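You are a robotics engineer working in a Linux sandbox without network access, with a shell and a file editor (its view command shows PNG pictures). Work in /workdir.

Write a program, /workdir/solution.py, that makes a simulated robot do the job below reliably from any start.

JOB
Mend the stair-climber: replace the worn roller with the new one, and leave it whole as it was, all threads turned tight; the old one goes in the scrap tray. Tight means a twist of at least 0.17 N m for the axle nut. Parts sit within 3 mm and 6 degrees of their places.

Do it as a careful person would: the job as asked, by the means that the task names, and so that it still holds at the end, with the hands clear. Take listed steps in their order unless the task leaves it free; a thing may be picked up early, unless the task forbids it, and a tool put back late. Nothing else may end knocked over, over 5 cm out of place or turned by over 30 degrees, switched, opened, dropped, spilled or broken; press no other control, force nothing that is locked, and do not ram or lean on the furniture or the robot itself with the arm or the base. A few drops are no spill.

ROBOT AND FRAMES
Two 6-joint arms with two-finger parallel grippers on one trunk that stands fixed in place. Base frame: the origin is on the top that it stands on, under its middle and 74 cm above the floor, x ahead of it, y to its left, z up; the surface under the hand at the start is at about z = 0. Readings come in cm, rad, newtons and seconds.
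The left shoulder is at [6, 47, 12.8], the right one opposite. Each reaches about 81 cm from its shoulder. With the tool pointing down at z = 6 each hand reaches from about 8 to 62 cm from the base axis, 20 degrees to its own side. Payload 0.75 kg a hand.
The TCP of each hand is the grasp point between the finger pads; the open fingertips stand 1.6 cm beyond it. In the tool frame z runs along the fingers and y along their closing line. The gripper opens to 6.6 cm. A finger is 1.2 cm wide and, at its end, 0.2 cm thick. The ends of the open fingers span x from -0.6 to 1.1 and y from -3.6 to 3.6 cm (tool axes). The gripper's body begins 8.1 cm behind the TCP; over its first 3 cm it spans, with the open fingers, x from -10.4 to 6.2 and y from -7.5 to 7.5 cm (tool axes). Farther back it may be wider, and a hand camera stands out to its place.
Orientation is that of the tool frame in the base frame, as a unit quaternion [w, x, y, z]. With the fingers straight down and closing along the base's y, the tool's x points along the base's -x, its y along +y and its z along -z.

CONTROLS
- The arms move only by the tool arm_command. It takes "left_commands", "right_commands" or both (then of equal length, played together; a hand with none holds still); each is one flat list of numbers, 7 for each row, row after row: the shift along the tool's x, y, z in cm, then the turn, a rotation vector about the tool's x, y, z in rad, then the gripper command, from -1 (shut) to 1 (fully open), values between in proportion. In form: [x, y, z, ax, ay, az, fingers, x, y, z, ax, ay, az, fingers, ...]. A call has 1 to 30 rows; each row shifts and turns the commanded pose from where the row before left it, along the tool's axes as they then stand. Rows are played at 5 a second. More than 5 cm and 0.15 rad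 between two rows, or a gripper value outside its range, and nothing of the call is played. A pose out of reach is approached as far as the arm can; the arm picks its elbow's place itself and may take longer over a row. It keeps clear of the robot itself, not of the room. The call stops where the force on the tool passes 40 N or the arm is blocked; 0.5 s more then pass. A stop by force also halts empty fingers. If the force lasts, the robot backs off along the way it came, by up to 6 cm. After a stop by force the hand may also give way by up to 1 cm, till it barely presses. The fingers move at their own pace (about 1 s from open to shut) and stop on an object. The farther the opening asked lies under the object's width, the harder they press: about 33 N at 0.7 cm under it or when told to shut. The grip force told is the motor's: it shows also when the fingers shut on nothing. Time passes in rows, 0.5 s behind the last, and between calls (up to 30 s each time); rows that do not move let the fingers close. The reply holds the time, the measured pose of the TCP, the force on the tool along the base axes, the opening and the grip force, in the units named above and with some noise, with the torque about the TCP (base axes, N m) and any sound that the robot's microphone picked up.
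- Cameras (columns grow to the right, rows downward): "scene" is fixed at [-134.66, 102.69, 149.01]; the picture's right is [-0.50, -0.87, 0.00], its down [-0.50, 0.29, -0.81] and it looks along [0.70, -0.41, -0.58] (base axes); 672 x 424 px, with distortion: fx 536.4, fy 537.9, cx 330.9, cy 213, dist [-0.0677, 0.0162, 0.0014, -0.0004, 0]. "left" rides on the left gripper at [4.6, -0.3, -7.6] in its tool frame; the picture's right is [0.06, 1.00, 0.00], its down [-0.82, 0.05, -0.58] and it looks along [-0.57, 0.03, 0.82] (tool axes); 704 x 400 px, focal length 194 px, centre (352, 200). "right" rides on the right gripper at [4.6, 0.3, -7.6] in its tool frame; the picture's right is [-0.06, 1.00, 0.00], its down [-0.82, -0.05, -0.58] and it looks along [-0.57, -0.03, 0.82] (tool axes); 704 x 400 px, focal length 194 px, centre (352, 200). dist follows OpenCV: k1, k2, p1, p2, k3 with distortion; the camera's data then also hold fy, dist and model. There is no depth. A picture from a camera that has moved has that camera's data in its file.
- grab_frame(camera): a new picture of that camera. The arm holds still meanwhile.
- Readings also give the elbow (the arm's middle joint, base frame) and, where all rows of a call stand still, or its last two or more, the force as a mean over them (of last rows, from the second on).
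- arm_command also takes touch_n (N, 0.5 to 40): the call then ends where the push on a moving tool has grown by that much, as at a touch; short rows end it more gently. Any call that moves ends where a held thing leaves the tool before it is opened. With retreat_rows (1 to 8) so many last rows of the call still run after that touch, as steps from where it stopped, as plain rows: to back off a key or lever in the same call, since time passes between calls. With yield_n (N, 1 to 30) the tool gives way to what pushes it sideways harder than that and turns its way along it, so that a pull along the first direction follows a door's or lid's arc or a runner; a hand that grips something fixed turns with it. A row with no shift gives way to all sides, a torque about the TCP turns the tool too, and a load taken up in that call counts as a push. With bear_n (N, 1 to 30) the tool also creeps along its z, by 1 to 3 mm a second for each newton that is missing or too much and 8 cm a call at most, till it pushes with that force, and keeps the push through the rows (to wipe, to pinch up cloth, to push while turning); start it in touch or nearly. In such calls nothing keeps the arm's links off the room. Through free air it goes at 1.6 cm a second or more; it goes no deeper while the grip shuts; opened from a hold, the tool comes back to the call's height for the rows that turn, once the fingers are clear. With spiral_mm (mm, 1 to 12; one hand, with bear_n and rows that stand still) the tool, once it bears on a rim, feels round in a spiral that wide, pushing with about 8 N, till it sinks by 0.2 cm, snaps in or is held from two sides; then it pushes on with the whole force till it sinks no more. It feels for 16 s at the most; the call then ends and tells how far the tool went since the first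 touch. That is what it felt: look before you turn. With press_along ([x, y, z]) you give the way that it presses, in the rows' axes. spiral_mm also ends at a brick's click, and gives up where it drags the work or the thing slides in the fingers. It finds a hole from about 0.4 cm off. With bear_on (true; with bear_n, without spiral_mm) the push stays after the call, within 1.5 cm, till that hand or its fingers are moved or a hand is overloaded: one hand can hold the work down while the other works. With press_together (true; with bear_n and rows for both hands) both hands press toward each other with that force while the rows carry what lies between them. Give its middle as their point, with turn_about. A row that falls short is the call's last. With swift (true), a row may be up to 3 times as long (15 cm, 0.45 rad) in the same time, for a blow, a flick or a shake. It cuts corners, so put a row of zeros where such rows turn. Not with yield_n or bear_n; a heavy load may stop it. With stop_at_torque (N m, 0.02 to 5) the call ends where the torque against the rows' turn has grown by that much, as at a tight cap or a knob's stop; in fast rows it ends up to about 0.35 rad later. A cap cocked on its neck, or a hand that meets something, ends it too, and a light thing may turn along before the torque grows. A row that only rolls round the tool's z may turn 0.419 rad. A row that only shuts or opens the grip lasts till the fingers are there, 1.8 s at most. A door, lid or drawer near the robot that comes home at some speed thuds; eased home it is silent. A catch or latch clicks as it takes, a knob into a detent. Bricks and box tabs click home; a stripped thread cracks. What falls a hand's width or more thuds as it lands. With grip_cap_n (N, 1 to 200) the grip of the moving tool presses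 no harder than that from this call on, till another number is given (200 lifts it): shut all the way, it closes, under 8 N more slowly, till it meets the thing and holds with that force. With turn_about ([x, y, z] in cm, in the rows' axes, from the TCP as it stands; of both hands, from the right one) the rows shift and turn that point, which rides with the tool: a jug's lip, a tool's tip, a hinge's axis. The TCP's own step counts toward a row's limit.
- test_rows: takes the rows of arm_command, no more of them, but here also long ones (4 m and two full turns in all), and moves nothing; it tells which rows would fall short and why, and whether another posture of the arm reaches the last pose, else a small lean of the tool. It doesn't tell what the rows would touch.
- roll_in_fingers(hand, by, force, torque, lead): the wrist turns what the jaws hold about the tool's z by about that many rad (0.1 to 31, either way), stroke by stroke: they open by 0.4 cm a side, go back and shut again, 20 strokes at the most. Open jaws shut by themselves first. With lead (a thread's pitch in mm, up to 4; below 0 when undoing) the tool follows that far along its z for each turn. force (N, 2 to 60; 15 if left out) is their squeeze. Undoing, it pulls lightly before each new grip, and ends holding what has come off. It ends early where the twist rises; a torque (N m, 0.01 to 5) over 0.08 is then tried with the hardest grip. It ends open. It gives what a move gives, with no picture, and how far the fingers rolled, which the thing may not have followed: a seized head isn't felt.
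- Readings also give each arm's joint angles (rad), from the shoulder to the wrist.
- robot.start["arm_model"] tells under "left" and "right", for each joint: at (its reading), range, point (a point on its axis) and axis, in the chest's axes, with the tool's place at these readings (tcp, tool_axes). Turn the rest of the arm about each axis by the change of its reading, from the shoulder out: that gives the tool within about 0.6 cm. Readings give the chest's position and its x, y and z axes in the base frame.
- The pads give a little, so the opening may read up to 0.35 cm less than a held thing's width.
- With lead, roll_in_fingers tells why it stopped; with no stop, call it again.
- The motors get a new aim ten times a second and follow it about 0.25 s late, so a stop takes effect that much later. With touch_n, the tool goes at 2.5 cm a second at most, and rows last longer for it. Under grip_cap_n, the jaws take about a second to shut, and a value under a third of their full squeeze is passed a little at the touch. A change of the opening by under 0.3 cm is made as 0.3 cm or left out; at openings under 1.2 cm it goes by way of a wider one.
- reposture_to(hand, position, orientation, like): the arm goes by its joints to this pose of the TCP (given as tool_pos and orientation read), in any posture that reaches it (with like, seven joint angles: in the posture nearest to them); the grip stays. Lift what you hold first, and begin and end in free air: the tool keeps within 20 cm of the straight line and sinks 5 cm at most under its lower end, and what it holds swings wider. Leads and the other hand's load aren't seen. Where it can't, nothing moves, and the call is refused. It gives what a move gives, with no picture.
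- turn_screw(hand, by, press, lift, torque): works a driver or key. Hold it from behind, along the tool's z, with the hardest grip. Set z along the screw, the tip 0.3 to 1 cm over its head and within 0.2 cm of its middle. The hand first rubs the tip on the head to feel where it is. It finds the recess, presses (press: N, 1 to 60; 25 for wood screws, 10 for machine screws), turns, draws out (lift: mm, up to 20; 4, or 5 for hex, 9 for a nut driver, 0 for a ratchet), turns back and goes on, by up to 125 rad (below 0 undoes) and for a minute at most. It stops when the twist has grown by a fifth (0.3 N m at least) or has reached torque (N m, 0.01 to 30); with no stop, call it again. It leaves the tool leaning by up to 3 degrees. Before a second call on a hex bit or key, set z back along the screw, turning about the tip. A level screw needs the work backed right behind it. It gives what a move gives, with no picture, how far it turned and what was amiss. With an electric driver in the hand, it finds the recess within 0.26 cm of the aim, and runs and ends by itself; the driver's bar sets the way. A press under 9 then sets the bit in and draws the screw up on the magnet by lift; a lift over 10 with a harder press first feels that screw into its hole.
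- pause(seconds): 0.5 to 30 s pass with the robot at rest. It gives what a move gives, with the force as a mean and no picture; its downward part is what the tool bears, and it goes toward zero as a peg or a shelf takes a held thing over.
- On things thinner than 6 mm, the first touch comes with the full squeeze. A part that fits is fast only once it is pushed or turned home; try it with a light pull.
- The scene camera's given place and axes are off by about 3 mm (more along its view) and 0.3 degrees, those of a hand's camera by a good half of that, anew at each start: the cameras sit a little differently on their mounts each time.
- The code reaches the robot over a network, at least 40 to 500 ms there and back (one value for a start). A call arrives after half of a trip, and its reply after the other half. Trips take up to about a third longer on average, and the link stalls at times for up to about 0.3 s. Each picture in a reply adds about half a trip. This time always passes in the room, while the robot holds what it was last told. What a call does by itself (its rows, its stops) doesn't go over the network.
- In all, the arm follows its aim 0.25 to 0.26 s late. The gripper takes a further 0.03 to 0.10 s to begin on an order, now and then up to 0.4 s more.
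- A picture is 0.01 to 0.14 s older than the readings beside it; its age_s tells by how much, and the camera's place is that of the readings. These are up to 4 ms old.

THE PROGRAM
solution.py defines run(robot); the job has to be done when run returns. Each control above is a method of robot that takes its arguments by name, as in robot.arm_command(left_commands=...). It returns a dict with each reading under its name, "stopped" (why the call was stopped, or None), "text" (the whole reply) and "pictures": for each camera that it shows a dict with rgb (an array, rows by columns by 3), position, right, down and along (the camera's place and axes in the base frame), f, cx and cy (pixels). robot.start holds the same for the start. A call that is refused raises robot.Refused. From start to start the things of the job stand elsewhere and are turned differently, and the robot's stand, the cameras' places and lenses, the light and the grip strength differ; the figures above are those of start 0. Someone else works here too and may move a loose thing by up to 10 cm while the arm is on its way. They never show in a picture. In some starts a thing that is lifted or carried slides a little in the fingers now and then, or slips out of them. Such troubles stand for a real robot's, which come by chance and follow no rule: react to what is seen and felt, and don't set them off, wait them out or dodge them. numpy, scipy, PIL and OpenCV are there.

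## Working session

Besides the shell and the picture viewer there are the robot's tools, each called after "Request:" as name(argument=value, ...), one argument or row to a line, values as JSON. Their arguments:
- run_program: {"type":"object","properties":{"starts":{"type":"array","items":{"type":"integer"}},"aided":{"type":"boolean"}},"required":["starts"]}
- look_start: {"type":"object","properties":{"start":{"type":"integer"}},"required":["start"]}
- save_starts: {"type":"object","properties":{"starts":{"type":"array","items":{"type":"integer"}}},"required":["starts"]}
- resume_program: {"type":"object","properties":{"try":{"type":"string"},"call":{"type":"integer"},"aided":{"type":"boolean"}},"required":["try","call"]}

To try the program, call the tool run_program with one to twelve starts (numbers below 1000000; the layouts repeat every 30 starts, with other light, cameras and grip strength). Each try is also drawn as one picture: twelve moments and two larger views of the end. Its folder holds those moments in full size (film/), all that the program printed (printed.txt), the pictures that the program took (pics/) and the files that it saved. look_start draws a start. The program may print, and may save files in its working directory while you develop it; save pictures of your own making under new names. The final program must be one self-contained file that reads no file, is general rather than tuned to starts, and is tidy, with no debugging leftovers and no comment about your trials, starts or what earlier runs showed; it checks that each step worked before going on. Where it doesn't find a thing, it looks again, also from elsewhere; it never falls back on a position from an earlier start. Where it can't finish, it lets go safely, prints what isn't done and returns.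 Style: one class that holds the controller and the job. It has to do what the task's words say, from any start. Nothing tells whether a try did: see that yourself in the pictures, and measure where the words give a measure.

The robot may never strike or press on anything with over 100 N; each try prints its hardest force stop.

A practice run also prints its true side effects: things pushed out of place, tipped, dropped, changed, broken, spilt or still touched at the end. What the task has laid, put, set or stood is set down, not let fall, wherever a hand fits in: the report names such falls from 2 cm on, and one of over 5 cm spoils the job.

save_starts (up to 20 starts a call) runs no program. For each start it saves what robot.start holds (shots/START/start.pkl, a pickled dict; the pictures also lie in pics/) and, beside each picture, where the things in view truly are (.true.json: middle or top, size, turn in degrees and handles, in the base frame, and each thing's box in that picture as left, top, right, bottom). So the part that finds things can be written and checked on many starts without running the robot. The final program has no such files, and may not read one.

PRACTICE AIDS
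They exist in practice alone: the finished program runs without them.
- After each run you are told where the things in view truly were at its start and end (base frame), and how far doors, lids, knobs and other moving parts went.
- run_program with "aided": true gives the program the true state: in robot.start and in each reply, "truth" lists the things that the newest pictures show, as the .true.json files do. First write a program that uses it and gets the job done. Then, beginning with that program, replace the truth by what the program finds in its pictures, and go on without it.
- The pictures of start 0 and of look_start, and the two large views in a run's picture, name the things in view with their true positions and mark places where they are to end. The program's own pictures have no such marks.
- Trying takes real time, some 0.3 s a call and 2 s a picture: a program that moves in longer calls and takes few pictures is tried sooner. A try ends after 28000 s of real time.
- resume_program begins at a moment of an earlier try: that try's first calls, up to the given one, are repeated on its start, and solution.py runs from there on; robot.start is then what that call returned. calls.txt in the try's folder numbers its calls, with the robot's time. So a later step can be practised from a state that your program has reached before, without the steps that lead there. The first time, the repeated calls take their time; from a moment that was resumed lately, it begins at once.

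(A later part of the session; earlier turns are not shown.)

View /workdir/m.png

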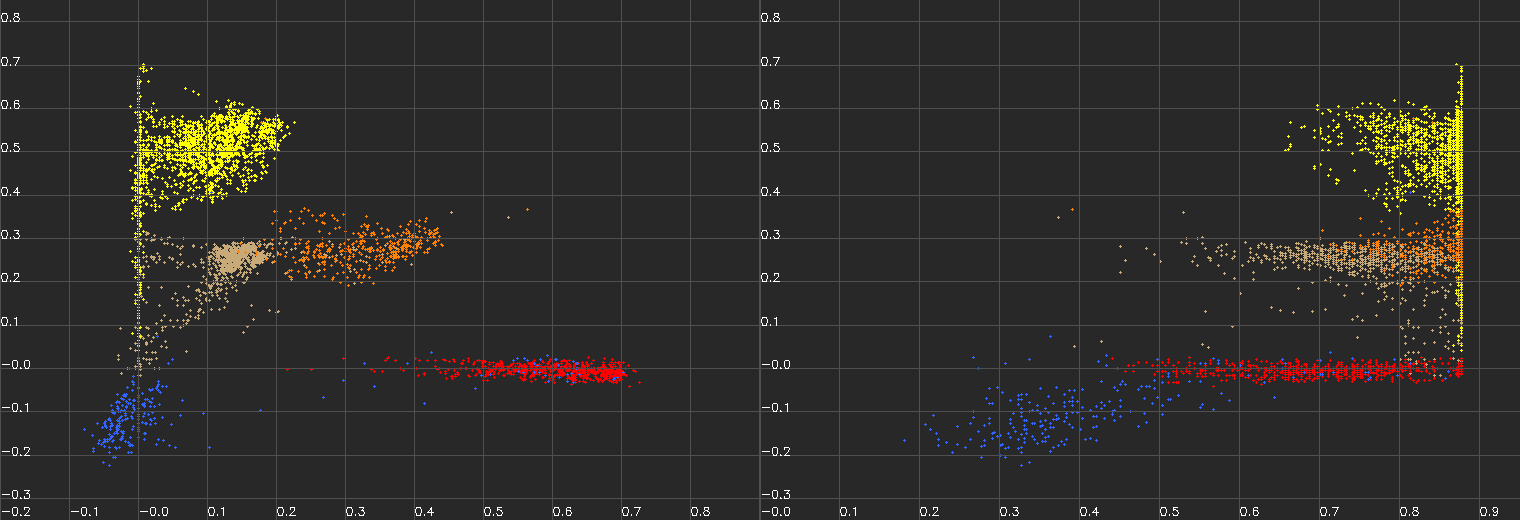

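```bash
cd /workdir && wc -l dev/main.py dev/wrap.py dev/off.py dev/t9.py && sed -n 1,420p dev/main.py
```

```text
 1302 dev/main.py
   86 dev/wrap.py
   38 dev/off.py
   25 dev/t9.py
 1451 total
"""Mend the stair-climber: swap its worn roller for the new one and build it up again.

The right hand does the work. Its camera matches a model of the climber to the edges in each picture; that
tells where the hand truly is, and from many such sightings the arm's own errors are learnt. Lengths are in
cm, angles in rad and poses are 4 x 4 matrices. A part's own frame lies in the middle of its underside.
"""
from types import SimpleNamespace as Data

import cv2
import numpy as np
from scipy import ndimage
from scipy.spatial.transform import Rotation

JOINTS = [0, 1, 3, 4, 5, 6]                                     # the readings' joints that move
SLACK = np.array([3.0, 15.0, 7.0, 4.0, 4.0, 4.5]) * 1e-3        # how far friction lets each trail its aim
STIFFNESS = np.array([50, 120, 200, 50, 40, 10])                # N m per rad
TIP = 1.6                                                       # from the TCP to the fingertips
OPEN = 6.6
SAFE = 15.0                                                     # height of the TCP that clears the climber
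THREAD = 34.5                                                   # a nut's way from tight to free
TWIST = 0.27                                                    # N m for the nuts, well above the 0.17 asked

# seat: height of the underside on the climber; hold: height of the fingertips over the underside;
# pin: top of what the part slides on; edge: where that pin first fills the part's bore.
PARTS = {
    "cap": Data(seat=9.3, radius=1.4, height=1.8, hold=0.4, pin=10.15, edge=10.15, colour="red"),
    "collar": Data(seat=8.2, radius=1.48, height=1.0, hold=0.25, pin=10.15, edge=10.15, colour="pale"),
    "nut": Data(seat=7.2, radius=1.18, height=1.6, hold=0.6, pin=7.8, edge=7.8, colour="yellow"),
    "plate": Data(seat=6.7, radius=1.66, height=1.5, hold=0.75, pin=10.15, edge=10.15, colour="blue"),
    "spacer": Data(seat=5.7, radius=1.05, height=1.0, hold=0.25, pin=7.8, edge=6.7, colour="brass"),
    "roller": Data(seat=3.7, radius=2.78, height=2.0, hold=0.5, pin=7.8, edge=6.7, colour="orange"),
    "worn": Data(seat=3.7, radius=2.78, height=2.0, hold=0.5, pin=7.8, edge=6.7, colour="grey"),
}
TAKE_OFF = ["cap", "collar", "nut0", "nut1", "nut2", "plate", "spacer", "worn"]
PUT_ON = ["roller", "spacer", "plate", "nut0", "nut1", "nut2", "collar", "cap"]
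AXLES = [5.2 * np.array([np.cos(a), np.sin(a)]) for a in np.radians([0, 120, 240])]
TRAY = Data(length=8.5, width=6.0, height=3.0, floor=0.4)       # half its length and width
CELL = 0.5
TABLE = np.stack(np.meshgrid(np.arange(-8, 52, CELL), np.arange(-56, 42, CELL), [0.0], indexing="ij"), -1)[:, :, 0]
LOOKOUTS = [((20, -9, 26), 1.0), ((19, -22, 26), 0.0), ((15, -18, 26), 3.0), ((15, -2, 22), -0.2),
            ((27, -30, 29), 0.3), ((26, -8, 24), 1.8), ((12, -12, 24), 1.4)]


def frame(position=(0, 0, 0), turn=(0, 0, 0)):
    pose = np.eye(4)
    pose[:3, :3] = Rotation.from_rotvec(turn).as_matrix()
    pose[:3, 3] = position
    return pose


def frame_of(position, axes):
    return frame(position, Rotation.from_matrix(np.transpose(axes)).as_rotvec())


def turn_of(pose):
    return Rotation.from_matrix(pose[:3, :3]).as_rotvec()


def yaw_of(pose):
    return np.arctan2(pose[1, 0], pose[0, 0])


def wrap(angle):
    return (angle + np.pi) % (2 * np.pi) - np.pi


def inv(pose):
    return np.linalg.inv(pose)


def apply(pose, points):
    return np.asarray(points) @ pose[:3, :3].T + pose[:3, 3]


def gap(goal, pose):
    return np.r_[goal[:3, 3] - pose[:3, 3], turn_of(goal @ inv(pose))]


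def apart(a, b):
    """Distance seen from above."""
    return np.linalg.norm(np.asarray(a)[..., :2] - np.asarray(b)[..., :2], axis=-1)


def raised(pose, rise):
    return frame((0, 0, rise)) @ pose


def downward(position, yaw):
    """Tool pose with the fingers down and the camera looking along yaw."""
    return frame(position, (0, 0, yaw)) @ np.diag([-1.0, 1.0, -1.0, 1.0])


def ramp(x, low, high):
    return np.clip((x - low) / (high - low), 0, 1)


def disc(radius):
    steps = np.arange(-int(radius), int(radius) + 1)
    return np.hypot(steps, steps[:, None]) <= radius


def lathe(profile, centre=(0, 0), sides=40):
    a = np.arange(sides) * 2 * np.pi / sides
    return np.vstack([np.c_[centre[0] + r * np.cos(a), centre[1] + r * np.sin(a), np.full(sides, z)]
                      for r, z in profile])


def box(x, y, z):
    return np.array([[a, b, c] for a in x for b in y for c in z], float)


def placed(pose, shapes):
    return [(apply(pose, cloud), colour, solid) for cloud, colour, solid in shapes]


def kind_of(name):
    return name.rstrip("012")


def likeness(colour, rgb):
    """How far each pixel is of that colour, from 0 to 1; None for "any"."""
    r, g, b = rgb[..., 0], rgb[..., 1], rgb[..., 2]
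    top = np.maximum(np.maximum(r, g), b) + 8
    warm, gold = (r - g) / top, (g - b) / top
    rules = {
        "red": lambda: ramp(warm, 0.25, 0.45) * ramp(gold, 0.16, 0.06),
        "orange": lambda: ramp(warm, 0.16, 0.28) * ramp(gold, 0.06, 0.16),
        "yellow": lambda: np.maximum(ramp(gold, 0.3, 0.44) * ramp(warm, 0.32, 0.22),
                                     0.7 * ramp(np.minimum(r, g), 244, 252)),
        "brass": lambda: ramp(warm + gold, 0.45, 0.65) * ramp(warm, 0.42, 0.32),
        "pale": lambda: ramp(abs(warm + gold), 0.28, 0.1) * ramp(top, 50, 90),
        "grey": lambda: ramp(abs(warm + gold), 0.33, 0.22) * ramp(top, 220, 170),
        "blue": lambda: ramp(warm + gold, 0.1, -0.15),
        "dark": lambda: ramp(top, 150, 70),
        "wood": lambda: (ramp(gold, 0.08, 0.14) * ramp(gold, 0.38, 0.32) * ramp(warm, 0.26, 0.2) * ramp(top, 70, 90)),
    }
    return rules[colour]() if colour in rules else None


class Mender:
    """The arm's controller, its sight and the job. A step that goes wrong raises RuntimeError."""

    def __init__(self, robot):
        self.robot, self.reading, self.rested = robot, robot.start, True
        self.site = self.worn = self.tray = self.bare = self.walls = self.plate_place = self.held = None
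        self.star = np.eye(4)               # the star has some play on its stand, which is at self.site
        self.mounted = set(TAKE_OFF)
        self.loose = {}                     # poses of the parts on the table
        self.use_arm("left")

    # ---------------------------------------------------------------- kinematics

    def use_arm(self, hand):
        start = self.robot.start
        model = start["arm_model"][hand]
        chest = frame_of(start["chest position"], start["chest axes"])
        axes = np.array(model["axis"])[JOINTS] @ chest[:3, :3].T
        self.hand, self.opening = hand, OPEN
        self.chain = Data(at=np.array(model["at"])[JOINTS], limits=np.array(model["range"])[JOINTS],
                          points=apply(chest, np.array(model["point"])[JOINTS]),
                          axes=axes / np.linalg.norm(axes, axis=1, keepdims=True),
                          tool=chest @ frame_of(model["tcp"], model["tool_axes"]))
        self.errors, self.fix, self.sightings = np.zeros(8), np.eye(4), []
        self.way, self.bias = np.zeros(6), np.zeros(6)
        self.q = self.read_joints(start)
        self.command = self.q.copy()
        picture = start["pictures"][hand]
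        camera = frame_of(picture["position"], [picture[k] for k in ("right", "down", "along")])
        self.given_mount = self.mount = inv(self.forward(self.q)[0]) @ camera

    def forward(self, q):
        """The tool's pose as the robot reckons it, and its Jacobian."""
        chain = self.chain
        turns = Rotation.from_rotvec(chain.axes * (q - chain.at)[:, None]).as_matrix()
        pose, points, axes = np.eye(4), [], []
        for turn, point, axis in zip(turns, chain.points, chain.axes):
            points.append(apply(pose, point))
            axes.append(pose[:3, :3] @ axis)
            step = np.eye(4)
            step[:3, :3], step[:3, 3] = turn, point - turn @ point
            pose = pose @ step
        pose = pose @ chain.tool
        return pose, np.vstack([np.cross(axes, pose[:3, 3] - points).T, np.transpose(axes)])

    def modelled(self, q, errors):
        """The same with six joint offsets and the sag of shoulder and elbow."""
        jacobian = self.forward(q)[1]
        q = q + errors[:6]
        q[1:3] -= errors[6:] * jacobian[2, 1:3] / 35
        return self.forward(q)

    def tool_pose(self, q=None):
        return self.fix @ self.modelled(self.q if q is None else q, self.errors)[0]

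    def solve(self, goal, q):
        """Joint angles for this pose, near q and within the joints' ranges, or None."""
        goal, limits = inv(self.fix) @ goal, self.chain.limits
        for _ in range(25):
            pose, jacobian = self.modelled(q, self.errors)
            step = np.linalg.lstsq(jacobian, gap(goal, pose), rcond=None)[0]
            q = q + step * min(1, 0.4 / max(abs(step).max(), 1e-9))
            if abs(step).max() < 5e-5:
                return q if (q > limits[:, 0] + 0.05).all() and (q < limits[:, 1] - 0.05).all() else None
        return None

    def bearing(self, point):
        """The direction from the shoulder: the yaw at which the wrist is not rolled."""
        x, y, _ = point - self.chain.points[0]
        return np.arctan2(y, x)

    def reaches(self, goal):
        bearing = self.bearing(goal[:3, 3])
        q = self.solve(goal, np.array([bearing, 0, 1.5, 0, 1.5, wrap(bearing - yaw_of(goal) + np.pi)]))
        return q is not None and q[2] > 0.35 and abs(q[5]) < 2.9

    def read_joints(self, reading):
        """The joint angles, made finer by the tool's pose in the same reading."""
        q = np.array(reading[self.hand + "_joint angles"])[JOINTS]
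        pose, jacobian = self.forward(q)
        told = frame(reading[self.hand + "_tool_pos"],
                     Rotation.from_quat(np.roll(reading[self.hand + "_orientation"], -1)).as_rotvec())
        weight = 1 / np.array([0.012] * 3 + [8e-4] * 3)
        rows = np.vstack([np.eye(6) / 8e-4, jacobian * weight[:, None]])
        return q + np.linalg.lstsq(rows, np.r_[np.zeros(6), gap(told, pose) * weight], rcond=None)[0]

    # -------------------------------------------------------------------- motion

    def width(self):
        return self.reading[self.hand + "_width"]

    def row(self, shift=(0, 0, 0), turn=(0, 0, 0)):
        return [float(v) for v in (*shift, *turn, 2 * self.opening / OPEN - 1)]

    def send(self, rows, **options):
        self.rested = not any(rows[-1][:6])
        for k in range(0, len(rows), 30):
            self.reading = self.robot.arm_command(**{self.hand + "_commands": sum(rows[k:k + 30], [])}, **options)
            self.q = self.read_joints(self.reading)
            if self.reading["stopped"]:
                self.command, self.way = self.q + self.bias, np.zeros(6)
                raise RuntimeError(self.reading["stopped"])

    def play(self, commands=(), rest=1):
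        """Leads the arm's aim through these joint angles."""
        rows, last = [], self.forward(self.command)[0]
        for command in commands:
            pose = self.forward(command)[0]
            step = inv(last) @ pose
            turn = turn_of(step)
            count = int(max(np.linalg.norm(step[:3, 3]) / 4.8, np.linalg.norm(turn) / 0.145)) + 1
            rows += [self.row(apply(frame(turn=-turn * k / count), step[:3, 3] / count), turn / count)
                     for k in range(count)]
            last, self.command = pose, command
        self.send(rows + [self.row()] * rest)

    def jaws(self, opening):
        self.opening = min(opening, OPEN)
        self.play(rest=2)

    def roll(self, angle, **options):
        """Turns the wrist alone to this angle."""
        turn = angle - self.command[5]
        count = int(abs(turn) / 0.41) + 1
        self.command = np.r_[self.command[:5], angle]
        self.send([self.row(turn=(0, 0, turn / count))] * count, **options)

    def route(self, q, goal, pace):
        """Joint angles along the straight way to a pose, turning whichever way round the wrist allows."""
        start = self.tool_pose(q)
        shift, turn = np.split(gap(goal, start), 2)
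        angle = np.linalg.norm(turn)
        for turn in [turn, turn * (1 - 2 * np.pi / angle)] if angle > 1 else [turn]:
            count = int(max(np.linalg.norm(shift) / pace, np.linalg.norm(turn) / 0.135)) + 1
            path = [q]
            for share in np.r_[np.arange(1, count), count - 0.2, count] / count:
                pose = frame(turn=turn * share) @ start
                pose[:3, 3] = start[:3, 3] + shift * share
                path.append(self.solve(pose, path[-1]))
                if path[-1] is None:
                    break
            else:
                return path[1:]
        raise RuntimeError("a pose is out of reach")

    def move(self, *goals, pace=3.0, rest=1, free=True):
        """Goes through these poses, with each joint's aim ahead of it by its friction."""
        path = [self.q]
        for goal in goals:
            path += self.route(path[-1], goal, pace)
        commands, lead, turning, moved = [], self.command - self.q, self.q.copy(), np.zeros(6, bool)
        for q in path[1:]:
            going = abs(q - turning) > 0.003
            self.way[going] = np.sign(q - turning)[going]
            turning[going], moved = q[going], moved | going
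            lead = np.where(going, self.bias + self.way * SLACK, lead)
            commands.append(q + lead)
        self.play(commands, rest)
        if np.linalg.norm(gap(goals[-1], self.tool_pose()) * [1, 1, 1, 15, 15, 15]) > 3:
            raise RuntimeError("the hand has not followed")
        if free:
            self.bias[moved] += 0.5 * (self.command - self.q - self.way * SLACK - self.bias)[moved]

    def rise(self, height=SAFE, pace=3.0):
        here = self.tool_pose()
        if here[2, 3] < height - 0.6:
            self.move(raised(here, height - here[2, 3]), pace=pace, rest=0, free=False)

    def travel(self, goal):
        """Goes up, across above the climber and down."""
        self.rise()
        self.fix = np.eye(4)
        above = [raised(goal, SAFE - goal[2, 3])] if goal[2, 3] < SAFE - 0.5 else []
        self.move(*above, goal, rest=2)

    def glide(self, goal):
        """Comes down on a pose in short steps, each of which makes up for the miss of the last."""
        if self.tool_pose()[2, 3] > goal[2, 3] + 1.4:
            self.move(raised(goal, 0.9), pace=0.6, rest=0)
        for _ in range(8):
            left = self.tool_pose()[2, 3] - goal[2, 3]
            if left < 0.1:
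                return
            q = self.solve(raised(goal, max(left - 0.5, 0.35 * left)), self.q)
            if q is None or self.command[1] - self.q[1] - self.bias[1] > 2.2 * SLACK[1]:
                break
            self.play([self.command + 0.6 * (q - self.q), self.command + q - self.q], rest=0)
        if left > 0.25:
            raise RuntimeError("the hand does not get down")

    def offset(self, goal):
        """The fingertips' way to the goal, outward, sideways and up, and what each joint does to it."""
        pose, tip = self.tool_pose(), np.array([0, 0, TIP])
        jacobian = self.forward(self.q)[1]
        jacobian = jacobian[:3] + np.cross(jacobian[3:].T, pose[:3, :3] @ tip).T
        side = jacobian[:, 0] / np.linalg.norm(jacobian[:, 0])
        axes = np.array([np.cross(side, (0, 0, 1)), side, (0, 0, 1)])
        return axes @ (apply(goal, tip) - apply(pose, tip)), axes @ jacobian

    def settle(self, goal, within):
        """Nudges the fingertips over the goal with the wrist, which leaves their height alone."""
        for _ in range(7):
            miss, jacobian = self.offset(goal)
            if np.hypot(*miss[:2]) < within:
                return
            step = np.zeros(6)
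            for axis, joint in ((0, 4), (1, 3)):
                if abs(miss[axis]) > 0.6 * within:
                    step[joint] = 0.8 * miss[axis] / jacobian[axis, joint]
            way = np.where(step, np.sign(step), self.way)
            step += 0.5 * (way - self.way) * SLACK
            self.way = way
            self.play([self.command + step])

    def heave(self, rise):
        """Raises or lowers the hand by the shoulder alone, which is straight; tells how far it went."""
        command, before = self.command.copy(), self.tool_pose()[2, 3]
        self.way[1] = -np.sign(rise)
        command[1] = self.q[1] + self.bias[1] + self.way[1] * SLACK[1] + rise / self.forward(self.q)[1][2, 1]
        self.play([(self.command + command) / 2, command], rest=2)
        return self.tool_pose()[2, 3] - before

    def touch_down(self, most):
        """Lowers the hand till what it holds rests on something; tells whether it did."""
        floor = self.tool_pose()[2, 3] - most
        while self.tool_pose()[2, 3] > floor:
            if self.heave(-0.35) > -0.12 and self.heave(-0.5) > -0.15:
                return True
        return False

    def relax(self):
        """Takes all push out of the arm, so that it stays put when the fingers let go."""
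        self.way = np.zeros(6)
        self.play([self.q + self.bias], rest=0)

    def push(self, force):
        """What to add to the aim for a downward force."""
        return -force * self.forward(self.q)[1][2] / 100 / STIFFNESS

    # --------------------------------------------------------------------- sight

    def snap(self):
        if not self.rested:
            self.play()
        picture = self.robot.grab_frame(camera=self.hand)["pictures"][self.hand]
        view = Data(image=picture["rgb"].astype(np.float32), f=picture["f"], q=self.q, width=self.width(),
                    centre=np.array([picture["cx"], picture["cy"]]) - 0.5, camera=self.tool_pose() @ self.mount)
        self.mask_fingers(view)
        return view

    @staticmethod
    def project(view, points):
        return points[..., :2] / np.maximum(points[..., 2:], 0.3) * view.f + view.centre

    def sample(self, view, picture, points):
        """The picture's values at these points of the room, and which of them are in sight."""
        points = apply(inv(view.camera), points)
        u, v = np.moveaxis(np.round(np.clip(self.project(view, points), -9, 9999)).astype(int), -1, 0)
        rows, columns = view.mask.shape
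        seen = (points[..., 2] > 1) & (u >= 0) & (u < columns) & (v >= 0) & (v < rows)
        u, v = u * seen, v * seen
        return picture[v, u], seen & (view.mask[v, u] == 0)

    def cover(self, view, mask, points, rim):
        pixels = np.round(np.clip(self.project(view, points), -3000, 3000) * 8).astype(np.int32)
        hull = cv2.convexHull(pixels)
        cv2.fillConvexPoly(mask, hull, 1, shift=3)
        cv2.polylines(mask, [hull], True, 1, rim, shift=3)

    def mask_fingers(self, view):
        view.mask = np.zeros(view.image.shape[:2], np.uint8)
        blade = [(0.75, 0.13, 1.89), (0.75, 0.23, 1.89), (-0.29, 0.13, 1.89), (-1.6, 0.1, -5.7),
                 (1.85, 1.65, -2.9), (1.5, 0.1, -5.7), (1.0, 3.0, -5.7)]
        root = [(1.75, 1.5, -2.4), (2.0, 4.5, -2.6), (1.0, 7.0, -4.0), (-1.0, 7.0, -6.0), (-1.6, 0.1, -6.0)]
        for side in (-1, 1):
            for piece in (blade, root):
                points = (np.array(piece) + (0, view.width / 2, 0)) * (1, side, 1)
                self.cover(view, view.mask, apply(inv(self.mount), points), 4)

    def outline(self, view, points):
        """Evenly spaced points on a convex body's outline, and the outward directions there."""
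```

```bash
cd /workdir && sed -n 420,860p dev/main.py
```

```text
        """Evenly spaced points on a convex body's outline, and the outward directions there."""
        pixels = self.project(view, points)
        hull = cv2.convexHull(pixels.astype(np.float32), returnPoints=False)[:, 0]
        hull = np.r_[hull, hull[0]]
        sides = np.diff(pixels[hull], axis=0)
        lengths = np.maximum(np.hypot(*sides.T), 1e-6)
        ends = np.r_[0, np.cumsum(lengths)]
        count = int(np.clip(ends[-1] / 2.5, 8, 400))
        along = (np.arange(count) + 0.5) * ends[-1] / count
        k = np.searchsorted(ends, along) - 1
        share, a, b = (along - ends[k]) / lengths[k], points[hull[k]], points[hull[k + 1]]
        share = share * a[:, 2] / (share * a[:, 2] + (1 - share) * b[:, 2])
        return a + share[:, None] * (b - a), (sides / lengths[:, None])[k][:, ::-1] * (1, -1)

    def visible(self, view, shapes, pose):
        """The pieces of these shapes' outlines that nothing hides."""
        mask, eye, found = view.mask.copy(), inv(pose)[:3, 3], []
        rows, columns = mask.shape
        depth = [(-round(cloud[:, 2].min(), 2), apart(cloud.mean(0), eye)) for cloud, _, _ in shapes]
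        for k in sorted(range(len(shapes)), key=depth.__getitem__):
            cloud, colour, solid = shapes[k]
            points = apply(pose, cloud)
            if points[:, 2].min() < 1:
                continue
            if colour:
                samples, normals = self.outline(view, points)
                u, v = np.round(self.project(view, samples)).astype(int).T
                seen = (u > 2) & (u < columns - 3) & (v > 2) & (v < rows - 3)
                seen[seen] = mask[v[seen], u[seen]] == 0
                if seen.any():
                    found.append((colour, samples[seen], normals[seen], np.full(seen.sum(), k)))
            if solid:
                self.cover(view, mask, points, 3)
        return found

    @staticmethod
    def find_edges(view, pixels, normals, colour, reach):
        """How far out from each pixel the colour ends ("-colour": begins), and how clearly."""
        steps = np.arange(-reach - 2, reach + 2.01, 0.5)
        strip = 0
        for side in (-0.8, 0, 0.8):
            grid = (pixels + side * normals[:, ::-1] * (1, -1))[:, None] + steps[None, :, None] * normals[:, None]
            strip = strip + cv2.remap(view.image, grid.astype(np.float32), None, cv2.INTER_LINEAR,
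                                      borderMode=cv2.BORDER_REPLICATE) / 3
        slope, steps = np.linalg.norm(strip[:, 2:] - strip[:, :-2], axis=-1), steps[1:-1]
        response = np.minimum(slope / (0.25 * strip.mean(-1)[:, 1:-1] + 12), 1.5)
        alike = likeness(colour.lstrip("-"), strip)
        if alike is not None:
            alike = np.pad(-alike if colour[0] == "-" else alike, ((0, 0), (2, 2)), "edge")
            response *= np.clip(alike[:, :-6] - alike[:, 6:], 0, 1)
        response *= np.exp(-0.5 * (steps / (reach + 1)) ** 2)
        response[:, :3] = response[:, -3:] = 0
        each, peak = np.arange(len(pixels)), response.argmax(1)
        strength = response[each, peak]
        window = np.clip(peak[:, None] + np.arange(-2, 3), 0, len(steps) - 1)
        peak = window[each, slope[each[:, None], window].argmax(1)]
        window = np.clip(peak[:, None] + np.arange(-2, 3), 0, len(steps) - 1)
        mass = slope[each[:, None], window]
        mass = np.maximum(mass - 0.4 * mass.max(1, keepdims=True), 0) + 1e-6
        return (mass * steps[window]).sum(1) / mass.sum(1), ramp(strength, 0.1, 0.5)

    def fit(self, view, shapes, prior, spread, reaches=(6, 4, 2, 2), riders=()):
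        """Moves the shapes from the prior pose till their outlines lie on the picture's edges.

        spread is how far the prior may be off along and about its axes. Riders move along, but may also
        shift a little in the plane. The result's share is how much of the outline was found.
        """
        prior = inv(view.camera) @ prior
        pose, shift = prior, np.eye(4)
        stiffness = np.diag(1 / np.array([*spread, 0.04, 0.04, 0.012]) ** 2)
        for reach in reaches:
            found = self.visible(view, shapes + placed(shift, riders), pose)
            if not found:
                return Data(pose=view.camera @ pose, shift=shift, share=0.0, count=0)
            edges = [self.find_edges(view, self.project(view, s), n, colour, reach) for colour, s, n, _ in found]
            offsets, strength = (np.concatenate([e[k] for e in edges]) for k in (0, 1))
            samples, normals, owner = (np.concatenate([f[k] for f in found]) for k in (1, 2, 3))
            hits = self.project(view, samples) + normals * offsets[:, None]
            own, rides = apply(inv(pose), samples), owner >= len(shapes)
            for k in range(6):
                points = apply(pose, own)
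                miss = ((hits - self.project(view, points)) * normals).sum(1)
                slope = np.c_[normals, -(normals * points[:, :2]).sum(1) / points[:, 2]] * view.f / points[:, 2:]
                slope = slope @ pose[:3, :3]
                jacobian = np.c_[slope, np.cross(own, slope)]
                jacobian = np.c_[jacobian, jacobian[:, [0, 1, 5]] * rides[:, None]]
                weight = strength / (1 + (miss / max(0.7, reach * 0.6 ** k)) ** 2) ** 2
                drift = inv(prior) @ pose
                drift = np.r_[drift[:3, 3], turn_of(drift), shift[:2, 3], yaw_of(shift)]
                step = np.linalg.solve((jacobian.T * weight) @ jacobian + stiffness,
                                       (jacobian.T * weight) @ miss - stiffness @ drift)
                nudge = frame((*step[6:8], 0), (0, 0, step[8]))
                pose, shift, own[rides] = pose @ frame(step[:3], step[3:6]), nudge @ shift, apply(nudge, own[rides])
        good = (abs(miss) < 1.0) & (strength > 0.2)
        return Data(pose=view.camera @ pose, shift=shift, share=good.mean(), count=int(good.sum()))

    def calibrate_mount(self, view):
        """Finds how the camera truly sits from the edges of the fingers."""
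        lines = (((0.75, 0.23, 1.894), (1.531, 1.34, -1.5), 24), ((-0.288, 0.13, 1.894), (0.75, 0.13, 1.894), 7),
                 ((-1.302, 0.13, -4.0), (-0.288, 0.13, 1.894), 40))

        def drawn(x):
            mount = frame(x[:3]) @ self.given_mount @ frame(turn=x[3:])
            pixels, normals = [], []
            for side in (-1, 1):
                for a, b, count in lines:
                    points = (np.linspace(a, b, count + 4)[2:-2] + (0, view.width / 2, 0)) * (1, side, 1)
                    line = self.project(view, apply(inv(mount), points))
                    along = (line[-1] - line[0]) / np.linalg.norm(line[-1] - line[0])
                    pixels.append(line)
                    normals.append(np.tile(side * along[::-1] * (1, -1), (count, 1)))
            return mount, np.vstack(pixels), np.vstack(normals)

        x, stiffness = np.zeros(6), np.diag(1 / np.array([0.17] * 3 + [0.003] * 3) ** 2)
        for reach in (14, 14, 10, 6, 3, 3, 2):
            _, pixels, normals = drawn(x)
            miss, strength = self.find_edges(view, pixels, normals, "dark", reach)
            weight = 2 * strength / (1 + (miss * 3 / reach) ** 2) ** 2
            jacobian = np.array([((drawn(x + d * 1e-3)[1] - pixels) * normals).sum(1) / 1e-3 for d in np.eye(6)]).T
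            x = x + np.linalg.solve((jacobian.T * weight) @ jacobian + stiffness,
                                    (jacobian.T * weight) @ miss - stiffness @ x)
        self.mount = drawn(x)[0]
        view.camera = self.tool_pose() @ self.mount
        self.mask_fingers(view)
        return weight.mean() > 0.6

    # -------------------------------------------------------------------- shapes
    # A shape is a convex cloud of points, the colour of its outline (None: not looked for) and whether it
    # hides what is behind it.

    @staticmethod
    def shapes(name):
        kind = kind_of(name)
        if kind == "tray":
            corners = box((1 - TRAY.length, TRAY.length - 1), (1 - TRAY.width, TRAY.width - 1), (0,))
            return [(np.vstack([lathe([(1, 0), (1, TRAY.height)], c, 12) for c in corners]), "red", True)]
        if kind in ("roller", "worn"):
            tyre = lathe([(2.59, 0), (2.78, 0.47), (2.78, 1.53), (2.59, 2.0)])
            bore = (lathe([(0.63, 2.0)]), "any", False)
            if kind == "worn":
                return [(tyre, "any", True), bore]
            return [(tyre, "orange", True), (lathe([(1.93, 1.9)]), "-orange", False), bore]
        if kind == "nut":
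            return [(lathe([(1.18, 0.3), (1.18, 1.55), (1.13, 1.6)]), "yellow", True),
                    (lathe([(0.31, 1.6)], sides=20), "-yellow", False)]
        if kind == "cap":
            return [(lathe([(1.4, 0), (1.4, 1.43), (1.03, 1.7), (0.3, 1.8)]), "red", True)]
        if kind in ("collar", "spacer"):
            part = PARTS[kind]
            return [(lathe([(part.radius, 0), (part.radius, 1.0)]), part.colour, True),
                    (lathe([(0.68, 1.0)]), "any", False)]
        arms = [np.vstack([lathe([(1.31, 0), (1.31, 0.5)], centre) for centre in (axle, (0, 0))]) for axle in AXLES]
        return [(lathe([(1.95, 0.02), (1.95, 0.5)]), None, True), (lathe([(1.66, 0.5), (1.66, 1.5)]), "any", True),
                (lathe([(0.68, 1.5)]), "any", False), *((arm, "blue", True) for arm in arms)]

    def seat(self, name):
        """A part's place in the frame of the climber's stand."""
        kind = kind_of(name)
        if kind in ("cap", "collar"):
            return frame((0, 0, PARTS[kind].seat))
        centre = (0, 0) if kind == "plate" else AXLES[self.worn if kind == name else int(name[-1])]
        return self.star @ frame((*centre, PARTS[kind].seat))

    def climber(self):
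        """The shapes of the stand, and of the star with what is on it now."""
        stand = [(box((-5.43, 5.43), (-5.43, 5.43), (0, 0.68)), "blue", True)]
        star = [(lathe([(1.2, 3.6), (1.2, 6.7)]), "any", True)]
        if "cap" not in self.mounted:
            foot = 9.21 if "collar" in self.mounted else 8.21 if "plate" in self.mounted else 6.71
            stand.append((lathe([(0.58, foot), (0.58, 10.0), (0.43, 10.15)]), "any", True))
        names = sorted(self.mounted)
        for k, axle in enumerate(AXLES):
            star.append((np.vstack([lathe([(1.3, 3.0), (1.3, 3.55)], c) for c in (axle, (0, 0))]), "any", True))
            if k != self.worn:
                names += [f"roller{k}", f"spacer{k}"]
            elif not self.mounted & {"worn", "roller"}:
                star += [(lathe([(0.93, 3.6), (0.93, 3.7)], axle), "-blue", True),
                         (lathe([(0.6, 3.71), (0.6, 6.6)], axle), "any", True)]
            elif "spacer" not in self.mounted:
                star.append((lathe([(0.6, 5.71), (0.6, 6.6)], axle), "any", True))
            if f"nut{k}" not in self.mounted:
                foot = 7.21 if "plate" in self.mounted else 6.71
                star.append((lathe([(0.3, foot), (0.3, 7.72), (0.22, 7.8)], axle), "any", True))
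        star = placed(self.star, star)
        for name in names:
            shapes = placed(self.seat(name), self.shapes(name))
            if kind_of(name) in ("plate", "collar", "spacer"):      # these have play of their own
                shapes = [(cloud, None, solid) for cloud, _, solid in shapes]
            (stand if name == "cap" else star).extend(shapes)
        return stand, star

    # ------------------------------------------------------------ finding things

    def sight(self, view, reaches=(6, 4, 2, 2), learn=False, guess=None):
        """Corrects the hand's pose by where the climber is seen; tells whether it was."""
        stand, star = self.climber()
        fit = self.fit(view, stand, self.site if guess is None else guess, [1, 1, 1, 0.1, 0.1, 0.1], reaches, star)
        if fit.share < 0.45 or fit.count < 70:
            return False
        camera = inv(fit.pose) @ view.camera
        if learn and fit.count > 150:
            self.sightings.append((view.q, camera @ inv(self.mount)))
            self.learn_errors()
        view.camera, self.star = self.site @ camera, fit.shift @ self.star
        self.fix = view.camera @ inv(self.mount) @ inv(self.modelled(view.q, self.errors)[0])
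        return True

    def learn_errors(self):
        """Fits the arm's errors and the climber's place to all sightings."""
        spread = np.r_[[0.05] * 6, 0.02, 0.02, 3, 3, 0.1]

        def misses(x):
            site = self.site @ frame((*x[8:10], 0), (0, 0, x[10]))
            gaps = [gap(site @ seen, self.modelled(q, x[:8])[0]) for q, seen in self.sightings]
            return np.r_[(np.array(gaps) / ([0.08] * 3 + [0.005] * 3)).ravel(), x / spread], site

        x = np.r_[self.errors, 0, 0, 0]
        for _ in range(2):
            miss = misses(x)[0]
            jacobian = np.array([(misses(x + d * 1e-4)[0] - miss) / 1e-4 for d in np.eye(11)]).T
            x -= np.linalg.lstsq(jacobian, miss, rcond=None)[0]
        self.errors, self.site = x[:8], misses(x)[1]

    def find_climber(self, view):
        """Tries each red spot as the cap, with the nuts and rollers at every turn around it."""
        alike = {c: cv2.blur(likeness(c, view.image), (3, 3)) for c in ("red", "yellow", "orange", "blue")}
        red = ((alike["red"] > 0.5) & (view.mask == 0)).astype(np.uint8)
        _, _, sizes, centres = cv2.connectedComponentsWithStats(red)
        corners = box((-4.6, 4.6), (-4.6, 4.6), (0.68,))
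        nuts = [lathe([(0.7, 8.8)], axle, 6) for axle in AXLES]
        tyres = [lathe([(2.4, 5.6)], axle, 12) for axle in AXLES]

        def share(colour, points):
            values, seen = self.sample(view, alike[colour], points)
            return (values * seen).mean()

        guesses, eye = [], view.camera[:3, 3]
        for size, centre in zip(sizes[1:, 4], centres[1:]):
            ray = view.camera[:3, :3] @ (*(centre - view.centre) / view.f, 1)
            depth = (10.4 - eye[2]) / min(ray[2], -0.05)
            if not 0.3 < size / (np.pi * (1.4 * view.f / depth) ** 2) < 3:
                continue
            for yaw in np.radians(np.arange(-180, 180, 6)):
                site = frame((eye + depth * ray) * (1, 1, 0), (0, 0, yaw))
                orange = [share("orange", apply(site, tyre)) for tyre in tyres]
                score = (sum(share("yellow", apply(site, nut)) for nut in nuts) + sum(orange) - 2 * min(orange)
                         + share("blue", apply(site, corners)))
                guesses.append((score, site, int(np.argmin(orange))))
        best = None
        for score, site, self.worn in sorted(guesses, key=lambda guess: -guess[0])[:8]:
            fit = self.fit(view, sum(self.climber(), []), site, [1, 1, 1, 0.1, 0.1, 0.1], (8, 5, 3, 2))
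            if score > 1.5 and fit.share > 0.55 and (best is None or fit.count > best[0].count):
                best = fit, site, self.worn
        if best is None:
            return False
        fit, self.site, self.worn = best
        self.sightings = []
        return self.sight(view, (3, 2), learn=True, guess=fit.pose)

    def votes(self, views, colour, height):
        """For each cell of the table, how many views see it, and how many of them in this colour."""
        sightings = hits = 0
        for view in views:
            alike, seen = self.sample(view, cv2.blur(likeness(colour, view.image), (3, 3)), TABLE + (0, 0, height))
            seen &= apart(TABLE, view.camera[:3, 3]) < 1.6 * view.camera[2, 3]
            sightings, hits = sightings + seen, hits + (seen & (alike > 0.5))
        return sightings, hits

    def map_table(self, views):
        """Notes where the table is bare. What stands elsewhere is taken to be tall."""
        sightings, hits = self.votes(views, "wood", 0)
        self.bare = ndimage.binary_opening(hits > 0.25 * sightings, disc(3))

    def raise_walls(self):
        small = (apart(TABLE, self.site[:3, 3]) < 9.5) | (apart(TABLE, (0, 0)) < 7) | self.on_tray(TABLE, 1.5)
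        depth = ndimage.distance_transform_edt(~ndimage.binary_closing(self.bare | small, disc(3))) * CELL
        cells = np.dstack([TABLE[..., :2], np.where(depth > 3.5, 40, 2.7 * depth)])
        mast = [lathe([(r, z)], (-0.15 * z, 0), 16) for r, z in ((5, 4), (3.3, 10), (1.7, 14), (1.7, 19), (1.7, 40))]
        self.walls = np.vstack([cells[::2, ::2][((depth > 0) & (depth < 6))[::2, ::2]], *mast])

    def on_tray(self, points, margin):
        points = abs(apply(inv(self.tray), points))
        return (points[..., 0] < TRAY.length + margin) & (points[..., 1] < TRAY.width + margin)

    def find_tray(self, views):
        sightings, hits = self.votes(views, "red", 1.5)
        patches, count = ndimage.label(ndimage.binary_opening(hits > 0.4 * sightings, disc(2)))
        for k in range(1, count + 1):
            cells = TABLE[patches == k]
            centre, sides, turn = cv2.minAreaRect(cells[:, :2].astype(np.float32))
            if max(sides) < 12 or min(sides) < 8:
                continue
            guess = frame((*centre, 0), (0, 0, np.radians(turn + 90 * (sides[1] > sides[0]))))
            fits = [self.fit_tray(view, guess) for view in views]
            fit = max(fits, key=lambda fit: fit.count * (fit.share > 0.5))
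            if fit.share > 0.5 and fit.count > 40:
                self.tray = fit.pose
                return True
        return False

    def fit_tray(self, view, guess):
        return self.fit(view, self.shapes("tray"), guess, [2, 2, 0.15, 0.005, 0.005, 0.2], (16, 10, 6, 3, 2))

    def fit_loose(self, view, name, guess):
        """The pose of a part that lies about there, or None."""
        fit = self.fit(view, self.shapes(name), guess, [1, 1, 0.12, 0.01, 0.01, 0.15], (12, 8, 4, 2, 2))
        if fit.share < 0.55 or fit.count < 12 or abs(fit.pose[2, 3] - guess[2, 3]) > 0.5:
            return None
        return frame(fit.pose[:3, 3], (0, 0, yaw_of(fit.pose)))

    def search(self, view, name, floor=0.0):
        """Looks for a part all over the picture; gives the poses of what fits, the clearest first."""
        part = PARTS[kind_of(name)]
        cells = np.dstack([cv2.resize(TABLE[..., k], None, fx=2, fy=2) for k in range(3)])
        alike, seen = self.sample(view, likeness(part.colour, view.image), cells + (0, 0, floor + 0.8 * part.height))
        steps = np.arange(-20, 21) * CELL / 2
        radii = np.hypot(steps, steps[:, None])
        inner = (radii > 0.7 * part.radius) & (radii < 0.95 * part.radius)
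        outer = (radii > 1.2 * part.radius + 0.3) & (radii < 1.2 * part.radius + 1)
        score = cv2.filter2D((alike * seen).astype(np.float32), -1, inner / inner.sum() - outer / outer.sum())
        peaks = (score == ndimage.maximum_filter(score, 9)) & (score > 0.15)
        yaw, found = yaw_of(self.loose.get(name, np.eye(4))), []
        for point in cells[peaks][np.argsort(-score[peaks])][:25]:
            around = abs(apart(TABLE, point) - part.radius - 1.5) < CELL
            if apart(point, self.site[:3, 3]) < 6 or not (floor or self.bare[around].mean() > 0.45):
                continue
            for turn in (0, 0.35, -0.35, 0.7, -0.7, 1.05) if name == "plate" else (0,):
                pose = self.fit_loose(view, name, frame(point + (0, 0, floor), (0, 0, yaw + turn)))
                if pose is not None:
                    found.append(pose)
                    break
        return [pose for pose in found if all(apart(pose[:3, 3], other[:3, 3]) > 1.5
                                              for key, other in self.loose.items() if key != name)]

    def locate(self, name):
        """Looks for a part on the table from above where it last was, and then from all around."""
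        last = self.loose.get(name)
        near = [] if last is None else [(last[:3, 3] + (0, 0, 20), turn) for turn in (0, 2.2, -2.2)]
        poses = [downward(point, self.bearing(point) + turn) for point, turn in near]
        poses += [downward(*lookout) for lookout in LOOKOUTS]
        self.jaws(OPEN)
        for pose in poses:
            if self.reaches(pose) and self.room(pose, OPEN, self.walls) > 1:
                self.travel(pose)
                found = self.search(self.snap(), name)
                if found:
                    self.loose[name] = found[0]
                    return
        raise RuntimeError(f"the {name} is not to be seen")

    def look(self, learn=False):
        """Looks at the held part and at the climber beyond it."""
        view = self.snap()
        if self.held:
            self.look_in_hand(view)
        if not self.sight(view, learn=learn) and not self.sight(view, (12, 8, 4, 2, 2)):
            raise RuntimeError("the climber does not look as it should")
        return view

    def look_in_hand(self, view):
        shapes, tool = self.shapes(self.held.name), view.camera @ inv(self.mount)
        prior = tool @ self.held.pose
        fit = self.fit(view, shapes, prior, [0.3, 0.3, 0.1, 0.02, 0.02, 0.05])
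        if fit.share < 0.6 or np.linalg.norm(gap(fit.pose, prior)[:3]) > 0.2:
            again = self.fit(view, shapes, prior, [0.5, 0.5, 0.4, 0.1, 0.1, 0.1], (14, 10, 6, 4, 2, 2))
            fit = again if again.share > fit.share + 0.05 else fit
        if fit.share < 0.4 or not self.gripping():
            raise RuntimeError(f"the {self.held.name} is not in the fingers as it was")
        self.held.pose = inv(tool) @ fit.pose
        for cloud, _, solid in shapes:
            if solid:
                self.cover(view, view.mask, apply(inv(view.camera) @ fit.pose, cloud), 5)

    def gripping(self):
        return abs(self.width() + 0.1 - 2 * PARTS[kind_of(self.held.name)].radius) < 0.35

    def is_seated(self, view, name):
        seat = self.site @ self.seat(name)
        fit = self.fit(view, self.shapes(name), seat, [0.2, 0.2, 0.3, 0.03, 0.03, 0.03])
        miss = inv(seat) @ fit.pose
        return fit.share > 0.45 and np.linalg.norm(miss[:3, 3]) < 0.28 and miss[2, 2] > np.cos(0.1)

    # ---------------------------------------------------------------------- room

    @staticmethod
    def room(pose, opening, obstacles):
        """The hand's least distance from obstacles, each given by a point on its top."""
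        fingers = [(x, side * (opening / 2 + y), z) for side in (-1, 1) for x, y, z in
                   ((0.2, 0.2, 1.7), (0.2, 0.6, 0.3), (1.2, 0.9, -1), (-1, 0.9, -1), (1.8, 1.4, -2.8),
                    (-1.6, 1.4, -2.8), (2.2, 2, -4.5), (-2.2, 2, -4.5), (2.3, 2.2, -6.5), (-2.3, 2.2, -6.5))]
        body = [box((-2, 0, 2), np.linspace(-7.5, 7.5, 9), (-8.1,)), box((4, 6.2), (-1, 1), (-7.3,)),
                box(np.linspace(-10.4, -4, 5), (-2.8, -1, 1, 2.8), (-8.5,))]
        near = obstacles[apart(obstacles, pose[:3, 3]) < 18]
        between = apply(pose, np.vstack([fingers, *body]))[:, None] - near
        between[..., 2] = np.maximum(between[..., 2], 0)
        return np.sqrt((between ** 2).sum(-1).min(initial=100))

    def obstacles(self, but=None):
        x, y = TRAY.length, TRAY.width
        rim = np.vstack([box(np.linspace(-x, x, 18), (-y, y), (TRAY.height,)),
                         box((-x, x), np.linspace(-y, y, 13), (TRAY.height,))])
        shapes = placed(self.site, sum(self.climber(), []))
        for name, pose in self.loose.items():
            shapes += placed(pose, self.shapes(name)) if name != but else []
        return np.vstack([self.walls, apply(self.tray, rim), *(cloud[::3] for cloud, _, _ in shapes)])

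    def choose_yaw(self, point, opening, obstacles, wish=None):
        """The yaw nearest the wish with room for the hand at this point, and that room."""
        wish = self.bearing(point) if wish is None else wish
        choices = []
        for turn in np.radians(np.arange(-180, 180, 15)):
            if abs(wrap(wish + turn - self.bearing(point))) < 2.7:
                room = self.room(downward(point, wish + turn), opening, obstacles)
                choices.append((min(room, 2) - 0.1 * abs(turn), wish + turn, room))
        return max(choices)[1:]

    def choose_place(self, name):
        """A bare place on the table near the climber for setting a part down, and the hand's yaw there."""
        def size(other):
            return 6.5 if other == "plate" else PARTS[kind_of(other)].radius

        part = PARTS[kind_of(name)]
        taken = [(pose[:3, 3], size(other)) for other, pose in self.loose.items() if other != name]
        if name != "plate" and "plate" in self.mounted and self.plate_place is not None:
            taken.append((self.plate_place, size("plate")))
        free = ndimage.distance_transform_edt(self.bare & ~self.on_tray(TABLE, 0)) * CELL
        reach, away = apart(TABLE, self.chain.points[0]), apart(TABLE, self.site[:3, 3])
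        margin = np.min([free - size(name) - 1.5, away - size(name) - 10.5, reach - 19, 52 - reach,
                         TABLE[..., 0] - size(name) + 1,
                         *(apart(TABLE, point) - radius - size(name) - 2.3 for point, radius in taken)], axis=0)
        cost = away + 0.5 * np.maximum(TABLE[..., 1] - self.site[1, 3], 0) - 3 * np.minimum(margin, 1.5)
        obstacles = self.obstacles(but=name)
        for point in TABLE[margin > 0][np.argsort(cost[margin > 0])][:900:3]:
            grip = point + (0, 0, part.hold + TIP)
            yaw, room = self.choose_yaw(grip, 2 * part.radius + 1.5, obstacles)
            if room > 1.8 and self.reaches(downward(grip, yaw)):
                return point, yaw
        raise RuntimeError(f"there is no room for the {name}")

    def stroke_range(self, point):
        """The longest range of the wrist in which the hand can turn at this point."""
```

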